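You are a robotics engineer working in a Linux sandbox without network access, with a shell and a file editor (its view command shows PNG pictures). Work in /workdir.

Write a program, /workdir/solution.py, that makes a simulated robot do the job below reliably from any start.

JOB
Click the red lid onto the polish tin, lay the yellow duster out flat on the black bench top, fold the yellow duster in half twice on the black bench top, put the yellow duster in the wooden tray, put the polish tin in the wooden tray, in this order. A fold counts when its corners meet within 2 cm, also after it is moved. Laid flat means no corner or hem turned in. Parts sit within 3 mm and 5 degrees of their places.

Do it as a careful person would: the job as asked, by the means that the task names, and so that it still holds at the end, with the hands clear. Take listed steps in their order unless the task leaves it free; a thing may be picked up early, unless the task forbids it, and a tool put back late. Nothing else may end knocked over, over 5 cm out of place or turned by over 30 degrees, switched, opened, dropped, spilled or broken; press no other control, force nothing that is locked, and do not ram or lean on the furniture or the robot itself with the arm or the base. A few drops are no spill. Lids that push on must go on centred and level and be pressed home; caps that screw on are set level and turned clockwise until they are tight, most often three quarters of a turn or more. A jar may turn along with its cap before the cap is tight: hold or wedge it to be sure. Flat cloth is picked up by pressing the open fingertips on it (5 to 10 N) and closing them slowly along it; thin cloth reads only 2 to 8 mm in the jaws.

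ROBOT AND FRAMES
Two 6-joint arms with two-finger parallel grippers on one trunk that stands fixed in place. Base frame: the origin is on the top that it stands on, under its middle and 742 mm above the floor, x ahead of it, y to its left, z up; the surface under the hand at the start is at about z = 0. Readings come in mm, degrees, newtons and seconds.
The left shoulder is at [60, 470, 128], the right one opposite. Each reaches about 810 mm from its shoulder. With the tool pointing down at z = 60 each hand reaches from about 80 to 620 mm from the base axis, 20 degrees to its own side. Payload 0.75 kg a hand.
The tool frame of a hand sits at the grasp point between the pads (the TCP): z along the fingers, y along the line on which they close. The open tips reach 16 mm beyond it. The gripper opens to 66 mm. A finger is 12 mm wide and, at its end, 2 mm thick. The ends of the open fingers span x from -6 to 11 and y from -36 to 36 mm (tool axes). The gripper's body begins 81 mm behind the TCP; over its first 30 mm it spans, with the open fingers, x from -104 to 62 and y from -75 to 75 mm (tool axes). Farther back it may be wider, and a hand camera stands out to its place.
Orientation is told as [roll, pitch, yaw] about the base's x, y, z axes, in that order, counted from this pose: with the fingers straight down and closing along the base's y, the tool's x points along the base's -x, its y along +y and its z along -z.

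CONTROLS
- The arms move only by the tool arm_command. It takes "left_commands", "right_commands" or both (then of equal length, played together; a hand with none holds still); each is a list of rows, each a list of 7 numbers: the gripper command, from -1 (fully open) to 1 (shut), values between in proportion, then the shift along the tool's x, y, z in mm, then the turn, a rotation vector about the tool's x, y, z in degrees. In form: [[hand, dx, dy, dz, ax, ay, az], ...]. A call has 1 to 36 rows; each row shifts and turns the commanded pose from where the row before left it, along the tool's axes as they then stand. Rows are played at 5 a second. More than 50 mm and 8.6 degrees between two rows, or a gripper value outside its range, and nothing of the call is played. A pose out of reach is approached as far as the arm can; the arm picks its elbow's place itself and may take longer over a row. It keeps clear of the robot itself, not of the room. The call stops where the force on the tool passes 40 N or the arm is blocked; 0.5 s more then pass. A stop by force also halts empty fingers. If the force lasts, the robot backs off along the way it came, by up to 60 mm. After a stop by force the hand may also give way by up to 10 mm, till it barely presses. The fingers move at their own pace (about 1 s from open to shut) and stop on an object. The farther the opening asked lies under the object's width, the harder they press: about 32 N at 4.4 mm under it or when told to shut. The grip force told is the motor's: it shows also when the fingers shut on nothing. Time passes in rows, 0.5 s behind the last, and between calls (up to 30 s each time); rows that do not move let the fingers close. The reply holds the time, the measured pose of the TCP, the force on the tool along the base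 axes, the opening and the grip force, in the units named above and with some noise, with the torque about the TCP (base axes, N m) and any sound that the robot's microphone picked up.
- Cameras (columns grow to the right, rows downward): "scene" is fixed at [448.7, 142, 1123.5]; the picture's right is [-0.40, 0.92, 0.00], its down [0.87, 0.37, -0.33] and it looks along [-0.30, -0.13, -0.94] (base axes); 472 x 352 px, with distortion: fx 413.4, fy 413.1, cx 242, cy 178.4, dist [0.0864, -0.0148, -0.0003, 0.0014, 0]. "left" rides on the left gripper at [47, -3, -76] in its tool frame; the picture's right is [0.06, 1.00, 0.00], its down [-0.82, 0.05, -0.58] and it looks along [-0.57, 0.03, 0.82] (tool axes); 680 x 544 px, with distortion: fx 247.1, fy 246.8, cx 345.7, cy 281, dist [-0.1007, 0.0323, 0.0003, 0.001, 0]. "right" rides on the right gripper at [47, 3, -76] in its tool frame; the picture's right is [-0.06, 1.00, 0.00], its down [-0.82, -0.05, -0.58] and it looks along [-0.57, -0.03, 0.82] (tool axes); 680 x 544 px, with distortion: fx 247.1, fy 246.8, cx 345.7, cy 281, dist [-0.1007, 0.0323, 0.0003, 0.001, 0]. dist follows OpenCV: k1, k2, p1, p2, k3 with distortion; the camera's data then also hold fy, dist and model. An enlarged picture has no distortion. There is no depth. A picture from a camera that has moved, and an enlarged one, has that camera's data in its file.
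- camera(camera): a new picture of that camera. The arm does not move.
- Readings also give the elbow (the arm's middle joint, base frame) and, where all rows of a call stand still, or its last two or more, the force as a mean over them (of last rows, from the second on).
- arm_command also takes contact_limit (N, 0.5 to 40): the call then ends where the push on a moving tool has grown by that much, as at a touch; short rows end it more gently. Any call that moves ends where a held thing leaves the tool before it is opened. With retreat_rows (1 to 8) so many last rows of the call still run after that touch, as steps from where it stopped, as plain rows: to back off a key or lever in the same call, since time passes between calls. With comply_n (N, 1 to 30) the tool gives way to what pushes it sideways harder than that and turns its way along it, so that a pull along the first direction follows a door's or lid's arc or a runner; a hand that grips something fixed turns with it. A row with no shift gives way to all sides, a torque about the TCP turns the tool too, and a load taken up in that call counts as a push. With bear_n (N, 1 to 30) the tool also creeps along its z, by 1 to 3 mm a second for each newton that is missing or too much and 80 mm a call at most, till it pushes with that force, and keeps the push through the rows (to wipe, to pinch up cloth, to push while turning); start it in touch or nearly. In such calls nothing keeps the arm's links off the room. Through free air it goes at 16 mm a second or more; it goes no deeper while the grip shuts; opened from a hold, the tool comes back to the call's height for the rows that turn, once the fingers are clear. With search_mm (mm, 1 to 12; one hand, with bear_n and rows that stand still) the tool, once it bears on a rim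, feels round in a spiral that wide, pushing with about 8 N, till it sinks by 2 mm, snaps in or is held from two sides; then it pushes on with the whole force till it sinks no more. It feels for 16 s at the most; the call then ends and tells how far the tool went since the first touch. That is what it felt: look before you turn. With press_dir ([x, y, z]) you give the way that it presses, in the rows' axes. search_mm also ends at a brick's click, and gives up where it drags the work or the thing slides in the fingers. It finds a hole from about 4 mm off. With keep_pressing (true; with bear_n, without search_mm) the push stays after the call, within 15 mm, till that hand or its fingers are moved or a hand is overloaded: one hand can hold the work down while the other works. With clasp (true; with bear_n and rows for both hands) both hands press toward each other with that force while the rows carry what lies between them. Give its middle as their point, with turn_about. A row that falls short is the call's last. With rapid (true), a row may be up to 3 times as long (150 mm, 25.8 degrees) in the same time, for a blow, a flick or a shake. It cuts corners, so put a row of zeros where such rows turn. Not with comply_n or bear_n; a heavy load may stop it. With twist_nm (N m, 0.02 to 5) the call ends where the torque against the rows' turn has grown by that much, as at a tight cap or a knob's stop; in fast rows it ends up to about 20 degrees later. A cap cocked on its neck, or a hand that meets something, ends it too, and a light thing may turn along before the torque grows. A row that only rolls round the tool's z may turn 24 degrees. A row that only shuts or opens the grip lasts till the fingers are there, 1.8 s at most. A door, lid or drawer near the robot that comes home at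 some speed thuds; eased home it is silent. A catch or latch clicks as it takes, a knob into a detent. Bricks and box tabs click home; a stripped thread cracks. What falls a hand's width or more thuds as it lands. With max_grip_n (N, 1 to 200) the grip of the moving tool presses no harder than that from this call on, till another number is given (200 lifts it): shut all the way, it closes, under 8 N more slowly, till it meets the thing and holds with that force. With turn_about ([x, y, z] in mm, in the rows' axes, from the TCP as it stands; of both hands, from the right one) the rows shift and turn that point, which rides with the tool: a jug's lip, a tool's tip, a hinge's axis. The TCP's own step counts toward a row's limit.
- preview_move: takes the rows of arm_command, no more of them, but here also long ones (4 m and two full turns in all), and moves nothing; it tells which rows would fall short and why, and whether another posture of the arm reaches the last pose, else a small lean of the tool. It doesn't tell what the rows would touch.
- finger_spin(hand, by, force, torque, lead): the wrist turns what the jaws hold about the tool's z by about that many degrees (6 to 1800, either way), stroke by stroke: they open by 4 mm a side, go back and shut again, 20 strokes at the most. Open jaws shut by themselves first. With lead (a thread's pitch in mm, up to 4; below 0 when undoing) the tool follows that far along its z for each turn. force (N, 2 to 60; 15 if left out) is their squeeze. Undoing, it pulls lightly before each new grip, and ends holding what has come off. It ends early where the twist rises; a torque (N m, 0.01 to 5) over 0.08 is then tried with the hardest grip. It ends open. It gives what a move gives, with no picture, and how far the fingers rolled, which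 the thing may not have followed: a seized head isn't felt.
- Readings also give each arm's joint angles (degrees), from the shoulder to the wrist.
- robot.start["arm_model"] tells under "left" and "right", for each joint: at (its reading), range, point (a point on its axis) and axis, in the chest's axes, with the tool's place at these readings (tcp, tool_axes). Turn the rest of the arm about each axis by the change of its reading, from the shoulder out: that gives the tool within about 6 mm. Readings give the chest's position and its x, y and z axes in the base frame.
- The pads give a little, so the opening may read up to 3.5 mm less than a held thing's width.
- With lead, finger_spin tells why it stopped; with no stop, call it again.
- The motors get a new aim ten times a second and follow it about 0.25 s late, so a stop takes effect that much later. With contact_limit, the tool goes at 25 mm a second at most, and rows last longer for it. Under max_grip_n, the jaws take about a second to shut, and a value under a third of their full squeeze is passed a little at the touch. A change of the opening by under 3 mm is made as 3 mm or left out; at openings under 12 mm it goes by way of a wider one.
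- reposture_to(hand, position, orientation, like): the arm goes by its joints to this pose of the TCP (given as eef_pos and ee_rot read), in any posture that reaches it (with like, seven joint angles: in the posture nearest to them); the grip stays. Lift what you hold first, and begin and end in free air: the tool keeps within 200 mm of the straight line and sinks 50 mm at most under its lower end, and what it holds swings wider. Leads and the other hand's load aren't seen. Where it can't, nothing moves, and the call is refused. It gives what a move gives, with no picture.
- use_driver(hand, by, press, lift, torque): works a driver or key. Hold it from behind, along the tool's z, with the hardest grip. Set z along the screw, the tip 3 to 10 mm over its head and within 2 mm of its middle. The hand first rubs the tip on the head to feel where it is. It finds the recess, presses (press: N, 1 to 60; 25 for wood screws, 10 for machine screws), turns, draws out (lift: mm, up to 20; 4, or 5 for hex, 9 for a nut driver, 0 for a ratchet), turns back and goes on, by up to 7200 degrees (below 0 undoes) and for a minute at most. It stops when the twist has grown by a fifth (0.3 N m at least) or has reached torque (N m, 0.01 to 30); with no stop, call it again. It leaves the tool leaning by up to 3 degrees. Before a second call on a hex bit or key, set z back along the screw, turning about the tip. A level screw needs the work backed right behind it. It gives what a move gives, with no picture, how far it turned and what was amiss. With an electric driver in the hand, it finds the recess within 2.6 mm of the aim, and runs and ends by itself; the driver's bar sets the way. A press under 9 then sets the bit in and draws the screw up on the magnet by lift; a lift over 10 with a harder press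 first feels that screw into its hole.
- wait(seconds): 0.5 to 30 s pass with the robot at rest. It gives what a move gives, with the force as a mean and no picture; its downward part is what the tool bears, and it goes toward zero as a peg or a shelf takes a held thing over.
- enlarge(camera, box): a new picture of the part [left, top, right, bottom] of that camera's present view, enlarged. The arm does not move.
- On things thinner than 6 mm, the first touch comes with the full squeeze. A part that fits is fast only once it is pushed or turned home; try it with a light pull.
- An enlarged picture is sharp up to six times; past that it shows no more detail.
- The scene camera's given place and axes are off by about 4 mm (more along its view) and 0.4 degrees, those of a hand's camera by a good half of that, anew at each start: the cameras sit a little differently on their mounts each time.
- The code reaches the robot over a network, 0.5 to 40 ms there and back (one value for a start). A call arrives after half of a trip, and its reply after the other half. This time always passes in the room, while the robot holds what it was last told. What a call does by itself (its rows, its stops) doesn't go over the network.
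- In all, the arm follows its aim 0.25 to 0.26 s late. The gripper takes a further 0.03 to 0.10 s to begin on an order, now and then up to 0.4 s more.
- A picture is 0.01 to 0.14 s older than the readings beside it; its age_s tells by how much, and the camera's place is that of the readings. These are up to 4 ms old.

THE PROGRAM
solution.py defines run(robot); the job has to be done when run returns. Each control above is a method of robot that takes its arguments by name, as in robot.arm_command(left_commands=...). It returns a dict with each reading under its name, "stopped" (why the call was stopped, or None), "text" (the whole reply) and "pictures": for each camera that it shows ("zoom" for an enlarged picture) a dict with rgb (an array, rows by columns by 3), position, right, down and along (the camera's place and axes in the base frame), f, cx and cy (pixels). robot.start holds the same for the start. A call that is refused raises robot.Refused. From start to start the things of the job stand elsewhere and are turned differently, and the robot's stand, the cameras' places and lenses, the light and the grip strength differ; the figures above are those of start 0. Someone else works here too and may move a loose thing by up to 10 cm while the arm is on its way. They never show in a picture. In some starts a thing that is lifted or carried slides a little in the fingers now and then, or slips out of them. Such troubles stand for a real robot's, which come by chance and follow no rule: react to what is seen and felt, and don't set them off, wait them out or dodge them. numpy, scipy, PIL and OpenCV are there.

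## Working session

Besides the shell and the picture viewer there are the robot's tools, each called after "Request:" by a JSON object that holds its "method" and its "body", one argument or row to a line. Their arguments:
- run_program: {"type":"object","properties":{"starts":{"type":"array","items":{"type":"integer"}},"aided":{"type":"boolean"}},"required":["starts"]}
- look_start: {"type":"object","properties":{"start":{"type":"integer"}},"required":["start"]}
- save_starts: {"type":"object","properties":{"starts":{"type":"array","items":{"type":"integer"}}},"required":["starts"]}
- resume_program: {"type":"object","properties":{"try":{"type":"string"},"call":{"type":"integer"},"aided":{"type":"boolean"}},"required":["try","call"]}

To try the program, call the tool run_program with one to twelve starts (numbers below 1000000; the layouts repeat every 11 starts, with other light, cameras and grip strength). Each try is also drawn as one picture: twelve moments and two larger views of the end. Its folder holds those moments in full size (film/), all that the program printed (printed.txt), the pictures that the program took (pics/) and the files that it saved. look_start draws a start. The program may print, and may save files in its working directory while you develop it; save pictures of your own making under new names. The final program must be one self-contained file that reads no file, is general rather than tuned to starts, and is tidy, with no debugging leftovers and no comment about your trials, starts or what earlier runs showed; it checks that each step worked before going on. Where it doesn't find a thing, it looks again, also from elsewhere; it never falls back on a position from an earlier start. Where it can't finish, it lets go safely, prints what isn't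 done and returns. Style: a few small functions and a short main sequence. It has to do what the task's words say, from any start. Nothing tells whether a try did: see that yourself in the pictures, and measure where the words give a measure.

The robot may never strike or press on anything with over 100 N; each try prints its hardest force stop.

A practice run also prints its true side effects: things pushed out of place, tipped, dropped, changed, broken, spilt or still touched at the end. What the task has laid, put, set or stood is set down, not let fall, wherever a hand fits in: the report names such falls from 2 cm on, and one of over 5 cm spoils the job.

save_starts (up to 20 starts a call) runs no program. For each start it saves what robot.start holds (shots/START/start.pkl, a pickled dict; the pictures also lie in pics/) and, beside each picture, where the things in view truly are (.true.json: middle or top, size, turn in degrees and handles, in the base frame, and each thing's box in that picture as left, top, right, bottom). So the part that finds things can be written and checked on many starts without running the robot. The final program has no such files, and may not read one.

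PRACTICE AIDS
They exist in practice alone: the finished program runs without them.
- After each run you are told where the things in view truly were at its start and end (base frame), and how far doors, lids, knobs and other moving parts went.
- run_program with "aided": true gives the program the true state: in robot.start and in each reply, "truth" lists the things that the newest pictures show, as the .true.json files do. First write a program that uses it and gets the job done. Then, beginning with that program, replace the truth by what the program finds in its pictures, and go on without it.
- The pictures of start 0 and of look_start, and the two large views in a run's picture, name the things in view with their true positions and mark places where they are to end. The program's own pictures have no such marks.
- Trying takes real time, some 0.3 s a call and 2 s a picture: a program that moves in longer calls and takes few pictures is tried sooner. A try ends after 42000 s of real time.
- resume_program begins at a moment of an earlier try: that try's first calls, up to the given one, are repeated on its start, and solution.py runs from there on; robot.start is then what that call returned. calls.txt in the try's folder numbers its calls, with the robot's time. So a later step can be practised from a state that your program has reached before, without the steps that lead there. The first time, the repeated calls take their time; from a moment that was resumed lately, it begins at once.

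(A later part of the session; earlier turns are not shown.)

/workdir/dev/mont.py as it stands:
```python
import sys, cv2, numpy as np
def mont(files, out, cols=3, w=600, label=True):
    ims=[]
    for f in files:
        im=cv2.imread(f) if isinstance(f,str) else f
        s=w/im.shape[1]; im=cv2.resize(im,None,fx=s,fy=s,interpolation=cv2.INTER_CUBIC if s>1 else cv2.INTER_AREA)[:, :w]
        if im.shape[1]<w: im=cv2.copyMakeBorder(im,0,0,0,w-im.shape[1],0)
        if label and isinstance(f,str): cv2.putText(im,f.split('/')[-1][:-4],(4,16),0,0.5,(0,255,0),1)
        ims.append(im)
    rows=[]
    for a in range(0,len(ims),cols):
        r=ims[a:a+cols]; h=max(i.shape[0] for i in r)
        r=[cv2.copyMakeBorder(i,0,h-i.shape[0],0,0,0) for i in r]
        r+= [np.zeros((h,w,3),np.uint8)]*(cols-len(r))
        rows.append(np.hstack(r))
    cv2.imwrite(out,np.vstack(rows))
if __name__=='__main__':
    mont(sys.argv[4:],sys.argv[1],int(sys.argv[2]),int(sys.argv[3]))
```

```bash
cd /workdir && cat src/e_find.py src/f_tin.py
```

```text
# ---------------------------------------------------------------- finding things

def coloured(picture, hues, saturations, darkest):
    """Mask of a colour, ending where the colour has faded by half."""
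    hue, saturation, value = cv2.split(cv2.cvtColor(blur(picture["rgb"], 0.8) / 255, cv2.COLOR_RGB2HSV))
    mask = (hues[0] < wrap(hue)) & (wrap(hue) < hues[1]) & (saturations[0] < saturation) & (saturation <= saturations[1]) & (value > darkest)
    strength = saturation * value * mask
    inner = cv2.erode(np.uint8(mask), disc(2)) > 0
    return inner | (strength > 0.5 * cv2.dilate(strength, disc(2)))


RED, WAX, YELLOW, WOOD = ((-18, 10), (0.3, 1), 0.1), ((20, 56), (0.33, 1), 0.16), ((26, 60), (0.56, 1), 0.16), ((22, 52), (0.2, 0.62), 0.42)
Round = namedtuple("Round", "name colour radius low top")  # the coloured part, a disc from height `low` to `top`
LID, TIN = Round("red lid", RED, 28.3, 1, 12.5), Round("polish tin", WAX, 23.3, 34, 35)
CLOSED_TIN = Round("closed tin", RED, 28.3, 27, 38.5)
HELD_LID_RADIUS = 27.9
TRAY = vec(320, 240)


def fit_round(picture, pixels, thing):
    """Middle and radius of the upright disc with this outline, and the share of the outline that fits it."""
    upper, lower = (on_level(picture, pixels, z)[:, :2] for z in (thing.top, thing.low))
    grain = norm(at(upper.mean(0), thing.top) - picture["position"]) / picture["f"]

    def misfit(circle):
        share = np.clip(((circle[:2] - upper) * (lower - upper)).sum(1) / (norm(lower - upper) ** 2 + 1e-9), 0, 1)
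        return norm(upper + share[:, None] * (lower - upper) - circle[:2]) - circle[2] + grain / 2

    fit = least_squares(misfit, [*upper.mean(0), thing.radius], loss="cauchy", f_scale=grain)
    return at(fit.x, thing.top), fit.x[2], np.mean(np.abs(fit.fun) < 0.5 + grain)


def find_round(picture, thing, slack=0.18):
    """The middle of the thing's top and its radius, if the picture shows it whole."""
    found = []
    for patch in patches(cv2.morphologyEx(np.uint8(coloured(picture, *thing.colour)), cv2.MORPH_OPEN, disc(1)), 50):
        pixels = outline(patch)
        spread = np.ptp(on_level(picture, pixels, thing.top), axis=0)[:2] / (2 * thing.radius)
        if 0.6 < spread.min() and spread.max() < 1.6:
            middle, radius, share = fit_round(picture, pixels, thing)
            around = project(picture, [middle + 2 * thing.radius * heading(angle) for angle in range(0, 360, 15)])
            bright = cv2.remap(picture["rgb"].max(2), np.float32(around)[None], None, cv2.INTER_NEAREST)
            if abs(radius / thing.radius - 1) < slack and share > 0.7 and np.median(bright) < 140 and -230 < middle[0] < 560:
                found.append((share, middle, radius))
    return max(found, key=lambda entry: entry[0])[1:] if found else None


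def find_tray(picture):
    """The middle of the tray and the bearing of its length."""
    grid = Map((200, 0), 600, 4)
    wood, dark = grid.draw(picture, np.float32(coloured(picture, *WOOD)), np.float32(picture["rgb"].max(2) < 110), z=20)
    offsets = np.abs(np.stack([Map((0, 0), 242, 4).places @ turn(angle * Z) for angle in range(0, 180, 2)])[..., :2]) - TRAY / 2
    best = 0.55, None
    for angle, beyond in zip(range(0, 180, 2), offsets.max(-1)):
        inside, around = np.float32(beyond < 0), np.float32((beyond > 6) & (beyond < 30))
        score = cv2.filter2D(wood, -1, inside / inside.sum()) * np.sqrt(np.abs(cv2.filter2D(dark, -1, around / around.sum())))
        if score.max() > best[0]:
            best = score.max(), (grid.place(np.unravel_index(score.argmax(), score.shape)[::-1]) + vec(2, 2, 0), angle)
    return best[1]


def find_duster(picture, z=3.0):
    """The outline of the duster, as points on the level z."""
    for patch in patches(cv2.morphologyEx(np.uint8(coloured(picture, *YELLOW)), cv2.MORPH_OPEN, disc(1)), 100)[:3]:
        points = on_level(picture, outline(patch), z)
        if 3500 < area(points) < 130000 and -260 < points[:, 0].mean() < 580:
            return points
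    return None


def area(points):
    return cv2.contourArea(np.float32(points[:, :2]))


def depth(points, spot):
    """How far a spot lies inside an outline."""
    return cv2.pointPolygonTest(np.float32(points[:, :2]), (float(spot[0]), float(spot[1])), True)


def search(rig, finder, what):
    """What the finder makes of the first picture that shows it: from the scene camera, then from the hands, moved about."""
    for x, y, yaw in ((None,) * 3, (250, 170, 0), (130, 560, 0), (330, 330, 90), (120, 200, -90)):
        if x is not None:
            rise(rig)
            points = {hand: vec(x, y * side(hand), 260) for hand in HANDS}
            rig.swing({hand: (point, aim(outward(hand, point) + yaw * side(hand))) for hand, point in points.items()}, rest=3)
        for camera in ("scene", *HANDS):
            found = finder(rig.look(camera))
            if found is not None:
                return found
    raise Trouble(f"the {what} is nowhere to be seen")


# ---------------------------------------------------------------- the tin

def facing(hand, point):
    return aim(outward(hand, point))


def sight(rig, hand, thing, place=None):
    """Hover over a round thing till the hand's camera has it right below. The middle of its top."""
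    for _ in range(6):
        if place is None:
            place = search(rig, lambda picture: find_round(picture, thing), thing.name)[0]
        hover = at(place, thing.top + 60), facing(hand, place), WIDEST
        if norm(rig.pose(hand)[0] - hover[0]) > 90:
            rise(rig)
            rig.swing({hand: (at(place, 130), *hover[1:])})
        rig.move({hand: [hover]}, pace=25, ease=True, rest=2)
        found = find_round(rig.look(hand), thing, 0.1)
        if found and norm(found[0] - place) < 15:
            return found[0]
        place = found and found[0]
    raise Trouble(f"the {thing.name} cannot be made out from above")


def take(rig, hand, thing, height):
    """Close the fingers round a thing, their tips at this height."""
    for _ in range(4):
        place = sight(rig, hand, thing)
        above, down = [(at(place, z + TIP), facing(hand, place)) for z in (thing.top + 6, height)]
        rig.move({hand: [above]}, pace=20, ease=True)
        rig.settle({hand: above}, 1.5, 5)
        rig.move({hand: [down]}, pace=8)
        if rig.settle({hand: down}, 2.5, 2):
            rig.grip({hand: 0})
            if holds_round(rig, hand):
                return place
            rig.grip({hand: WIDEST})
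    raise Trouble(f"the {thing.name} cannot be grasped")


def holds_round(rig, hand):
    return 50 < rig.width(hand) < 61


def carry(rig, hand, tip_goal, height):
    """Lift what the hand holds till the fingertips are at `height`, and take it over to a place. True if it is still held."""
    point, rot = rig.pose(hand)
    lifted = point + (height + TIP - point[2]) * Z
    path = [reaching(hand, at(spot, height), outward(hand, spot)) for spot in np.linspace(lifted, tip_goal, 4)[1:]]
    rig.move({hand: [(lifted, rot)]}, pace=15)
    if holds_round(rig, hand):
        rig.move({hand: path}, pace=30, rest=2)
    return holds_round(rig, hand)


def lid_in_hand(rig, hand, picture, held):
    """The middle of the held lid's top in the tool's axes, starting from a guess."""
    point, rot = rig.pose(hand)
    top = (point + rot @ held)[2]
    found = find_round(picture, LID._replace(low=top - 11.5, top=top))
    if found is None:
        return held
    return rot.T @ (picture["position"] + (found[0] - picture["position"]) * HELD_LID_RADIUS / found[1] - point)


def seat_lid(rig, hand, tin, held):
    """Lower the lid over the tin's neck, trying a little to the side where it lands on the rim. True once it is over."""
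    rot = facing(hand, tin)

    def lid_top():
        point, now = rig.pose(hand)
        return (point + now @ held)[2]

    for miss in (0, 0, 1.5, 1.5, 1.5, 2.5, 2.5, 2.5):
        rig.turns = getattr(rig, "turns", 0) + 1
        middle = tin + miss * heading(130 * rig.turns)
        over, entering, down = [(at(middle, top) - rot @ held, rot) for top in (52, 46.5, 41.5)]
        rig.move({hand: [(over[0] + 3 * Z, rot)]}, pace=20, ease=True)
        rig.settle({hand: over}, 0.9, 8); log('   over', rig.pose(hand)[0] - over[0])
        rig.move({hand: [entering]}, pace=3); log('   entering', rig.pose(hand)[0] - entering[0], rig.reading[hand + '_ft_force'])
        rig.move({hand: [down]}, pace=3); log('   down', rig.pose(hand)[0] - down[0], rig.reading[hand + '_ft_force'])
        if not holds_round(rig, hand):
            return False
        if lid_top() < 44:
            return True
    return False


def put_lid_on(rig, hand):
    """Take the lid and set it on the tin. True if it sits there."""
    tin = sight(rig, hand, TIN)
    lid = take(rig, hand, LID, 3.0)
    point, rot = rig.pose(hand)
    held = rot.T @ (lid - point) * vec(1, 0, 1); log('held guess', held)
    for _ in range(4):
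        if not carry(rig, hand, tin + 52 * heading(outward(hand, tin)), 62):
            break
        picture = rig.look(hand); keep('tinview', picture)
        found = find_round(picture, TIN); log('tin', tin, 'found', found)
        if found and norm(found[0] - tin) < 8:
            held = lid_in_hand(rig, hand, picture, held); log('held', held)
            if seat_lid(rig, hand, found[0], held):
                rig.grip({hand: WIDEST})
                return True
            break
        tin = (found or search(rig, lambda view: find_round(view, TIN), TIN.name))[0]
    if holds_round(rig, hand) and carry(rig, hand, tin + 110 * heading(outward(hand, tin) + 120 * side(hand)), 50):
        rig.move({hand: [(at(rig.pose(hand)[0], point[2]), rig.pose(hand)[1])]}, pace=10)
    rig.grip({hand: WIDEST})
    return False


def press_lid(rig, hand):
    """Press on the middle of the lid with the shut fingers. True if it clicked."""
    lid = sight(rig, hand, CLOSED_TIN, at(rig.pose(hand)[0], CLOSED_TIN.top))
    over = lid + (TIP + 5) * Z, facing(hand, lid), 0.0
    rig.move({hand: [(over[0] + 15 * Z, *over[1:])]}, pace=10, rest=2)
    rig.settle({hand: over}, 2)
    for force in (5, 14, 22, 30):
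        if not clicked(rig):
            rig.bear(hand, force, [0] * 5); log('press', force, rig.pose(hand)[0] - lid, rig.heard)
    rig.move({hand: [(over[0] + 20 * Z, over[1])]}, pace=15)
    return clicked(rig)


def clicked(rig):
    return "snap" in rig.heard or "click" in rig.heard


def close_tin(rig, hand):
    for _ in range(4):
        rig.heard = ""
        if put_lid_on(rig, hand) and (press_lid(rig, hand) or press_lid(rig, hand)):
            return
    raise Trouble("the lid has not clicked")


def move_tin(rig, hand, goal, lift):
    """Stand the closed tin at a place, lifting it by so much on the way. True if it got there."""
    take(rig, hand, CLOSED_TIN, 16.0)
    arrived = carry(rig, hand, goal, 16 + lift)
    if arrived:
        rig.move({hand: [(at(goal, goal[2] + 15 + TIP), facing(hand, goal))]}, pace=8, ease=True)
    rig.grip({hand: WIDEST})
    rise(rig)
    return arrived
```

```bash
cd /workdir && cat src/g_cloth.py dev/devlib.py dev/e8.py dev/e9.py dev/fake.py
```

```text
# ---------------------------------------------------------------- handling the duster

SIDE = 314.0  # the duster's side
INSET = 14.0  # a pinch lies this far from either edge of a corner
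PINCH = 34.0  # the fingers' opening for a pinch


def survey(rig, z=3.0):
    """With the hands out of the way, the duster's outline."""
    park(rig, rest=2)
    rough = search(rig, lambda picture: find_duster(picture, z), "duster")
    middle, radius = cv2.minEnclosingCircle(np.float32(rough[:, :2]))
    picture = rig.look_at(at(middle, 0), radius + 35); rig.last = picture
    points = find_duster(picture, z)
    return rough if points is None or area(points) < 0.6 * area(rough) else points


def pinch_poses(hand, spot, closing):
    """Poses to pinch at a spot, the fingers closing along a bearing or near it, each with how awkward it is."""
    for off in (0, 20, -20, 45, -45, 90):
        for yaw in (closing + off + 90, closing + off - 90):
            toward = yaw if abs(wrap(yaw - outward(hand, spot))) < 90 else yaw + 180
            pose = reaching(hand, at(spot, 0), yaw, toward, 46)
            if pose and trunk_room(*pose) > 8:
                lean = np.degrees(np.arccos(np.clip(-pose[1][2, 2], -1, 1)))
                yield abs(off) / 2 + lean + abs(wrap(yaw - outward(hand, spot))) / 10, yaw, pose


def still_there(picture, points, spot):
    """Whether a hand's picture shows the duster round a spot as its outline says."""
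    grid = Map(spot, 60, 2)
    seen, free = grid.draw(picture, np.float32(coloured(picture, *YELLOW)), np.float32(past_fingers(picture)), z=points[0, 2])
    expected = cv2.fillPoly(np.zeros(seen.shape, np.uint8), [np.int32(grid.cell(points))], 1)
    sure = (free > 0.99) & (cv2.morphologyEx(expected, cv2.MORPH_GRADIENT, disc(4)) == 0)
    wrong = sure & ((seen > 0.5) != (expected > 0)); log('   wrong', wrong.sum(), 'of', (sure & (expected > 0)).sum())
    return wrong.sum() < 60 + 0.3 * (sure & (expected > 0)).sum()


def backed(pose, way):
    return pose[0] - way * pose[1][:, 2], pose[1]


def holds_cloth(rig, hands):
    return all(rig.width(hand) > 0.6 for hand in hands)


def pinch(rig, poses, points, opening=PINCH):
    """Press the open fingertips on the cloth and shut them, unless it has been moved. True if every hand holds."""
    rig.swing({hand: (*backed(pose, 110), WIDEST) for hand, pose in poses.items()})
    rig.move({hand: [backed(pose, 65)] for hand, pose in poses.items()}, rest=2)
    if not all(still_there(keep(f'{rig.count}pre{hand}', rig.look(hand)), points, pose[0] + TIP * pose[1][:, 2]) for hand, pose in poses.items()):
        return False
    rig.move({hand: [(*backed(pose, 40), opening), backed(pose, 14)] for hand, pose in poses.items()}, pace=15)
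    rig.settle({hand: backed(pose, 12) for hand, pose in poses.items()}, 2.5)
    for hand, pose in poses.items():
        rig.move({hand: [backed(pose, 3)]}, pace=8)
        rig.bear(hand, 6, [opening, opening, 0]); log('   pinched', hand, rig.pose(hand)[0] - pose[0], rig.width(hand), rig.reading[hand + '_ft_force'], rig.reading['stopped'], rig.reading['time_s'])
    rig.move({hand: [backed(pose, 20)] for hand, pose in poses.items()}, pace=10, rest=1); log('   lifted', [rig.width(hand) for hand in poses])
    return holds_cloth(rig, poses)


def let_go(rig, hands):
    rig.grip({hand: 44 for hand in hands})
    rig.move({hand: [backed(rig.pose(hand), 60)] for hand in hands}, pace=20)


def route(hand, tips, yaws):
    """Poses that take the fingertips through these points, or None if the arm cannot do it."""
    poses = [reaching(hand, tip, yaw) for tip, yaw in zip(tips, yaws)]
    return None if any(pose is None for pose in poses) else poses


def trail(rig, hand, start, end, height):
    """Hang the held duster over one place and draw it down along the bench to another."""
    point, rot = rig.pose(hand)
    tips = [at(point, 130), *np.linspace(at(point, 200), at(start, height), 5)[1:]]
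    slope = np.linspace(at(start, height), at(end, 25), 9)[1:]
    roll = wrap(bearing(-rot[:, 0]) - outward(hand, point))
    yaws = [outward(hand, tip) + roll * 0.6 ** i for i, tip in enumerate([*tips, *slope])]
    poses = route(hand, [*tips, *slope], yaws)
    if rig.move({hand: poses[:len(tips)]}, pace=40, rest=5) and holds_cloth(rig, [hand]):
        show(rig, 'hang', [hand]); rig.look('scene'); dust(rig, 'hang')
        rig.move({hand: poses[len(tips):]}, pace=30)
    show(rig, 'trailed', [hand])
    let_go(rig, [hand])


def fetch(rig, hand, points):
    """Grab the heap where it is nearest to the free bench and draw it out there."""
    s = side(hand)
    grid = Map(points.mean(0), 200, 5)
    spots = [spot for spot in grid.places.reshape(-1, 3) if depth(points, spot) > 20]
    spot = min(spots, key=lambda spot: abs(spot[0] - 230) + 0.3 * abs(spot[1] - 200 * s) + 5 * max(0, 150 - norm(spot + 25 * X)))
    rot = aim(0, 24, -140 * s) if spot[0] < 30 else aim(outward(hand, spot), 24)
    pose = at(spot, 8) - TIP * rot[:, 2], rot; log('heap', spot, trunk_room(*pose), inverse(hand, *pose))
    rig.swing({hand: (vec(np.clip(spot[0], 80, 400), 230 * s, 220), aim(bearing(-rot[:, 0])))})
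    rig.move({hand: [backed(pose, 130)]}, rest=2)
    if not still_there(keep(f'{rig.count}pre{hand}', rig.look(hand)), points, spot):
        return
    rig.move({hand: [pose]}, pace=25)
    rig.grip({hand: 0}); show(rig, 'heap', [hand])
    rig.move({hand: [backed(pose, 130), (vec(np.clip(spot[0], 80, 400), 230 * s, 330), aim(bearing(-rot[:, 0])))]}, pace=35)
    if holds_cloth(rig, [hand]):
        trail(rig, hand, vec(240, 400 * s), vec(240, 10 * s), 380)


def sheet_paths(near, spots, span, drop):
    """Fingertip paths that lift two pinched spots, hang the duster between them and draw it onto the bench toward the robot.

    The spots are held `span` apart across the way; the far hand's spot lies `drop` lower on the cloth.
    """
    far, s = other(near), side(near)
    middle, line = (spots[near] + spots[far]) / 2, spots[near] - spots[far]
    twist = wrap(90 * s - bearing(line))
    paths = {near: [], far: []}

    def add(middle, line, turned):
        for hand, sign in ((near, 0.5), (far, -0.5)):
            paths[hand].append((middle + sign * line, turned))

    for share, z in ((0, 0.25), (0.15, 0.55), (0.35, 0.8), (0.6, 1), (0.8, 1), (1, 1)):
        length = norm(line) + share * (np.hypot(span, drop) - norm(line)) - 8 * (share < 1)
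        slant = np.arctan2(drop, span) * share
        add(at(middle + share * (vec(470, 140 * s, 0) - middle), z * (320 - drop / 2)),
            length * (np.cos(slant) * heading(bearing(line) + share * twist) + np.sin(slant) * Z), share * twist)
    for share in np.linspace(0, 1, 9)[1:]:
        top = vec(470 - 368 * share, 140 * s, 320 - 308 * share)
        down = min(abs(drop) * np.cos(share * np.pi / 2), top[2] - 12)
        lag = vec(np.sqrt(drop ** 2 - down ** 2), 0, -down)
        add(top + lag / 2, span * s * Y - np.sign(drop) * lag, twist)
    return paths


def plan_sheet(near, points, ends, span=None, high=None):
    """Pinch poses and routes that lay the duster out from the two ends of one of its edges; None if out of reach."""
    far = other(near)
    ends = dict(zip((far, near), sorted(ends, key=lambda end: end[1] * side(near))))
    along = unit(ends[near] - ends[far])
    inward = np.cross(Z, along) * np.sign(np.cross(along, points.mean(0) - ends[far])[2])
    spots = {hand: at(ends[hand] + INSET * (inward + sign * along), 0) for hand, sign in ((far, 1), (near, -1))}
    length, drop = norm(spots[near] - spots[far]), 0.0
    if high is not None and length > SIDE - 2 * INSET:
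        span = SIDE - 2 * INSET
        drop = np.sqrt(length ** 2 - span ** 2) * (1 if norm(high - ends[near]) < norm(high - ends[far]) else -1)
    paths, plan = sheet_paths(near, spots, span or length, drop), {}
    for hand in HANDS:
        for _, yaw, pose in sorted(pinch_poses(hand, spots[hand], bearing(inward)), key=lambda option: option[0]):
            poses = route(hand, [tip for tip, _ in paths[hand]], [yaw + turned for _, turned in paths[hand]])
            if poses:
                plan[hand] = pose, poses
                break
    log('plan', spots, 'length', length, 'drop', drop, list(plan))
    return plan if len(plan) == 2 else None


def lay_sheet(rig, plan, points):
    """True if both hands held on till the duster was down."""
    held = pinch(rig, {hand: plan[hand][0] for hand in HANDS}, points)
    held = held and rig.move({hand: plan[hand][1][:6] for hand in HANDS}, pace=35, rest=5) and holds_cloth(rig, HANDS)
    show(rig, 'hang'); keep(f'{rig.count}hang', rig.look('scene')); dust(rig, 'hang')
    held = held and rig.move({hand: plan[hand][1][6:] for hand in HANDS}, pace=25)
    if held:
        rig.move({hand: [(plan[hand][1][-1][0] - 6 * Z, plan[hand][1][-1][1])] for hand in HANDS}, pace=10)
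        show(rig, 'laid')
    for hand in HANDS:
        if not held and holds_cloth(rig, [hand]) and rig.pose(hand)[0][2] > 80:
            rig.swing({other(hand): parked(other(hand))})
            trail(rig, hand, vec(240, 200 * side(rig.near)), vec(240, 0), 330)
    let_go(rig, HANDS)
    return held


def straight_edges(points, least=150):
    """Pairs of corners of the outline's hull between which the outline runs nearly straight, the longest first."""
    hull = cv2.approxPolyDP(cv2.convexHull(np.float32(points[:, :2])), 7, True)[:, 0]
    edges = []
    for a, b in zip(hull, np.roll(hull, -1, 0)):
        a, b = at(a, 0), at(b, 0)
        if norm(b - a) > least:
            edges.append((a, b, max(-depth(points, spot) for spot in np.linspace(a, b, 20))))
    return sorted(edges, key=lambda edge: -norm(edge[1] - edge[0]))
import pickle, time, os, json
np.set_printoptions(precision=1, suppress=True, linewidth=200)
T0 = time.time()
def log(*a):
    with open('log.txt', 'a') as f: print(*a, file=f)
def truth(rig, name):
    return [x for x in rig.reading['truth'] if x['name'] == name and ('centre' in x or 'bench' in name)][0]
def corners(rig): return np.array(truth(rig, 'yellow duster')['own_corners'])
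def show(rig, tag, hands=HANDS):
    for h in hands:
        p, R = rig.pose(h)
        log(f"{tag} t={rig.reading['time_s']} real={time.time()-T0:.0f} {h} p={p} z={np.round(R[:,2],2).tolist()} F={rig.reading[h+'_ft_force']} w={rig.width(h)} q={rig.joints(h)} {rig.reading['stopped'] or ''}")
def dust(rig, tag=''):
    d = truth(rig, 'yellow duster'); log('   duster', tag, np.int32(d['own_corners']).tolist(), 'open', d['lies_open'], 'top', d['top_z'])
KEEP = {}
def keep(name, pic):
    KEEP[name] = pic; pickle.dump(pic, open(f'k_{name}.pkl', 'wb')); cv2.imwrite(f'k_{name}.png', pic['rgb'][..., ::-1]); return pic
def start_no(): return int(os.getcwd().split('start')[-1].split('_')[0])
def do_cal(rig, near):
    pics, shared = calibrate(rig, near); pickle.dump((pics, rig.calibration.values), open('cal.pkl', 'wb')); log('cal', shared, rig.calibration.arm, rig.calibration.mount['scene'])
def load_cal(rig, run):
    rig.calibration = Calibration(pickle.load(open(f'/workdir/runs/{run}/cal.pkl', 'rb'))[1])
def cal_or_load(rig, near):
    import glob
    f = sorted(glob.glob(f'/workdir/runs/*_start{start_no()}/cal.pkl'))
    f = [x for x in f if int(x.split('/')[3][:3]) >= 7]
    if f: rig.calibration = Calibration(pickle.load(open(f[-1], 'rb'))[1]); rig.swing({hand: parked(hand) for hand in HANDS})
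    else: do_cal(rig, near)
def look(rig, z=3.0):
    rig.count += 1; points = survey(rig, z); keep(f'{rig.count}lie', rig.last); rig.look('scene'); dust(rig, f'LIE {rig.count} t={rig.reading["time_s"]} area={area(points)/900:.0f}')
    pickle.dump((points, corners(rig)), open(f't_{rig.count}lie.pkl', 'wb')); return points
def kite(rig, near, points, far_from):
    s = side(near); tip = points[norm(points - far_from).argmax()]; close = points[norm(points - tip) < 45]
    inward = unit(at(close.mean(0) - tip, 0)); spot = at(tip + 19*inward, 0); log('KITE tip', tip)
    opts = sorted([o for c in (45, -45) for o in pinch_poses(near, spot, bearing(inward) + c)], key=lambda o: o[0])
    if opts and pinch(rig, {near: opts[0][2]}, points):
        trail(rig, near, vec(135, -10*s), vec(335, 375*s), 425); return vec(335, 375*s, 0)
    let_go(rig, [near])
def run(robot):
    rig = Rig(robot); rig.count = 0; park(rig)
    tray = search(rig, find_tray, 'tray'); near = rig.near = 'right' if tray[0][1] > 0 else 'left'; s = side(near)
    cal_or_load(rig, near)
    try:
        close_tin(rig, near); log('closed', rig.reading['time_s']); move_tin(rig, near, vec(300, 550*s, 0), 14)
    except Trouble as t: log('TROUBLE', t)
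    for i in range(3):
        points = look(rig, 20)
        if area(points) > 0 and 60 < points[:, 0].mean() < 400: break
        fetch(rig, near, points)
    last, apex = vec(240, 10*s, 0), None; mode = 'kite'
    for it in range(6):
        if it: points = look(rig)
        C = corners(rig)
        if truth(rig, 'yellow duster')['lies_open'] > 0.97: log('FLAT'); break
        if mode == 'kite':
            apex = kite(rig, near, points, last); mode = 'side' if apex is not None else 'kite'; continue
        plan = None; E = straight_edges(points); log('edges', [(np.int32(a[:2]).tolist(), np.int32(b[:2]).tolist(), int(norm(a - b)), int(d)) for a, b, d in E])
        free = [k for k in range(4) if C[k][2] < 8 and depth(points, C[k]) < 10]
        pairs = [(C[k], C[(k + 1) % 4]) for k in free if (k + 1) % 4 in free and norm(C[k] - C[(k + 1) % 4]) > 265]
        for a, b in sorted(pairs, key=lambda p: -(p[0] + p[1])[0]):
            a, b = [at(points[norm(points - c).argmin()], 0) for c in (a, b)]
            plan = plan or plan_sheet(near, points, (a, b), span=SIDE - 2*INSET)
        log('true pairs', len(pairs), plan is not None)
        for a, b, d in E:
            if plan is None and mode == 'side' and min(norm(a - apex), norm(b - apex)) < 60 and norm(a - b) > 240: plan = plan_sheet(near, points, (a, b), high=apex)
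        for a, b, d in E:
            if plan is None and (a + b)[0] > 330 and norm(a - b) > 200: plan = plan_sheet(near, points, (a, b))
        if plan is None:
            apex = kite(rig, near, points, vec(100, -100*s, 0)); mode = 'side' if apex is not None else 'kite'; continue
        if lay_sheet(rig, plan, points): mode = 'free'
    look(rig)
def run(robot):
    rig, near = begin(robot); far, s = other(near), side(near)
    for _ in range(3):
        points = look(rig); Q = quad(points); edges = {}
        for hand, pair in zip((far, near), np.split(Q[np.argsort(Q[:, 1] * s)], 2)):
            back, front = sorted(pair, key=lambda c: c[0]); edges[hand] = front + 155 * unit(back - front)
        if midfold(rig, near, edges, 10, 36, 0, vec(232, 30 * s, 0), 0, -s * Y, {far: 0, near: 0}, 11): break
    for _ in range(3):
        points = look(rig); Q = quad(points); log('quad', Q)
        edges = {hand: pair.mean(0) for hand, pair in zip((far, near), np.split(Q[np.argsort(Q[:, 1] * s)], 2))}
        if midfold(rig, near, edges, 14, 40, 28, vec(140, 100 * s, 0), 90 * s, -X, {far: 0, near: 180}, 15): break
    tray = find_tray(rig.scene)
    for _ in range(3):
        if to_tray(rig, near, look(rig, 8), tray, 14, 44): break
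    look(rig)
"""dry run: an ideal arm without physics, to catch coding errors and poses out of reach"""
import pickle, sys, os, runpy, numpy as np, json
os.makedirs('/tmp/dry_start%s'%sys.argv[1],exist_ok=True); os.chdir('/tmp/dry_start%s'%sys.argv[1]); open('log.txt','w')
S=runpy.run_path('/workdir/solution.py'); G=S['run'].__globals__; globals().update({k:v for k,v in G.items() if not k.startswith('__')})
class Fake:
    class Refused(Exception): pass
    def __init__(s,n):
        s.start=pickle.load(open(f'/workdir/shots/{n}/start.pkl','rb')); s.start['truth']=json.load(open(f'/workdir/shots/{n}/pics/000_scene.true.json'))['things']
        s.r=dict(s.start); s.r.update(text='heard: snap',stopped=None); s.P={h:(vec(*s.r[h+'_eef_pos']),Rotation.from_euler('xyz',s.r[h+'_ee_rot'],degrees=True).as_matrix()@FINGERS_DOWN) for h in HANDS}; s.q={h:inverse(h,*s.P[h]) for h in HANDS}; s.n=0
    def arm_command(s,rapid=False,**k):
        s.n+=1
        for h in HANDS:
            rows=k.get(h+'_commands')
            if not rows: continue
            assert len(rows)<=36; p,R=s.P[h]
            for r in rows:
                assert norm(vec(*r[1:4]))<=(150 if rapid else 50) and norm(vec(*r[4:]))<=(25.8 if rapid else 8.6),r
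                p=p+R@r[1:4]; R=R@turn(r[4:]); q=inverse(h,p,R,s.q[h][3])
                if p[0]>0 and np.any(q<vec(-174,-104,16,-174,-104,-174)) or np.any(q>vec(172,70,174,172,125,172)) or np.abs(q-s.q[h]).max()>35: print('call',s.n,'t',round(s.r['time_s'],1),h,'LIMIT',p,q)
                s.q[h]=q
            s.P[h]=p,R; n=len(rows); m=-1 if h=='left' else 1
            s.r.update({h+'_eef_pos':p.tolist(),h+'_ee_rot':Rotation.from_matrix(R@FINGERS_DOWN).as_euler('xyz',degrees=True).tolist(),h+'_joint angles':[m*q[0],q[1],0,q[2],m*q[3],q[4],m*q[5]],h+'_gripper_width':max(3,33*(1-rows[-1][0]))})
        s.r['time_s']+=n*0.2+0.5; return dict(s.r)
    def camera(s,camera): return dict(s.r)
    def wait(s,seconds): s.r['time_s']+=seconds; return dict(s.r)
    def enlarge(s,camera,box): return {'pictures':{'zoom':s.start['pictures'][camera]}}
G['fit_calibration']=lambda *a:(Calibration(),{c:999 for c in ('left','right','scene')})
G['still_there']=lambda *a:True
f=Fake(int(sys.argv[1])); S['run'](f); print('time',f.r['time_s'],'calls',f.n)
```

Request:
{"method": "resume_program", "body": {
  "try": "016_start6",
  "call": 266,
  "aided": true
}}

```text
start 6: the program ran to its end; ended at 406 s after 69 calls; force stops 0; side effects: none; picture: runs/017_start6/film.png
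truly, at the start (base frame, mm): polish tin middle [251.0, -212.0, 18.0], turned 168.0 degrees; polish tin lid middle [300.0, -333.0, 7.0], turned -88.0 degrees; yellow duster middle [-196.0, -110.0, 25.0], its own corners [[-164.0, -148.0, 1.0], [-145.0, -19.0, 2.0], [-147.0, -116.0, 59.0], [-212.0, -218.0, 7.0]], 18% lying open; black bench top top [90.0, -100.0, 0.0], turned 90.0 degrees; wooden tray top [73.0, 220.0, 6.0], turned 91.0 degrees
truly, at the end (base frame, mm): polish tin middle [303.0, -550.0, 18.0], turned 94.0 degrees; polish tin lid middle [303.0, -550.0, 33.0], turned -140.0 degrees; yellow duster middle [228.0, -95.0, 4.0], its own corners [[87.0, -178.0, 6.0], [103.0, -191.0, 2.0], [357.0, -163.0, 6.0], [365.0, -162.0, 7.0]], 48% lying open; black bench top top [90.0, -100.0, 0.0], turned 90.0 degrees; wooden tray top [73.0, 220.0, 6.0], turned 91.0 degrees; wooden tray middle [73.0, 220.0, 14.0], turned 91.0 degrees
```

```bash
cd /workdir && cat runs/017_start6/log.txt && ls runs/017_start6
```

```text
   duster LIE 1  t=326.4 area=48.4 [[66, -170, 4], [71, -176, 4], [385, -154, 18], [381, -157, 9]] open 0.49 top 24.0
nip right 66 10 3 w 9.9 9.6 err [-0.9  5.5  4.1] dt 6.5 real 366
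   duster LIE 3  t=343.6 area=45.8 [[84, -174, 4], [92, -181, 4], [360, -168, 15], [357, -167, 9]] open 0.47 top 26.0
nip right 40 10 3 w 2.2 2.2 err [-0.8  0.7  4.3] dt 4.9 real 474
   duster LIE 5  t=359.6 area=45.7 [[84, -174, 4], [92, -181, 4], [355, -159, 3], [365, -160, 7]] open 0.47 top 26.0
nip right 66 10 0 w 3.9 3.8 err [0.8 4.8 5.5] dt 2.9 real 565
   duster LIE 7  t=373.4 area=46.5 [[87, -176, 2], [96, -177, 2], [357, -160, 3], [368, -160, 6]] open 0.47 top 26.0
nip right 50 16 3 w 9.2 3.1 err [-2.4  0.2  4.3] dt 4.9 real 662
   duster LIE 9  t=389.9 area=46.1 [[87, -179, 6], [104, -191, 1], [364, -166, 8], [362, -166, 6]] open 0.48 top 27.0
nip right 50 5 3 w 1.9 1.9 err [5.1 0.4 4.2] dt 4.9 real 749
   duster LIE 11  t=405.8 area=46.4 [[87, -178, 6], [103, -191, 2], [357, -163, 6], [365, -162, 7]] open 0.48 top 24.0
calls.txt
film
film.png
k_10right_50_5_3.pkl
k_10right_50_5_3.png
k_11lie.pkl
k_11lie.png
k_1lie.pkl
k_1lie.png
k_2right_66_10_3.pkl
k_2right_66_10_3.png
k_3lie.pkl
k_3lie.png
k_4right_40_10_3.pkl
k_4right_40_10_3.png
k_5lie.pkl
k_5lie.png
k_6right_66_10_0.pkl
k_6right_66_10_0.png
k_7lie.pkl
k_7lie.png
k_8right_50_16_3.pkl
k_8right_50_16_3.png
k_9lie.pkl
k_9lie.png
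log.txt
pics
printed.txt
solution.py
t_11lie.pkl
t_1lie.pkl
t_3lie.pkl
t_5lie.pkl
t_7lie.pkl
t_9lie.pkl
```

```bash
cd /workdir && R=runs/017_start6; python3 dev/mont.py v/a.png 4 480 $R/k_1lie.png $R/k_2right_66_10_3.png $R/k_3lie.png $R/k_4right_40_10_3.png $R/k_5lie.png $R/k_6right_66_10_0.png $R/k_7lie.png $R/k_8right_50_16_3.png $R/k_9lie.png $R/k_10right_50_5_3.png $R/k_11lie.png
```

```text
(no output)
```

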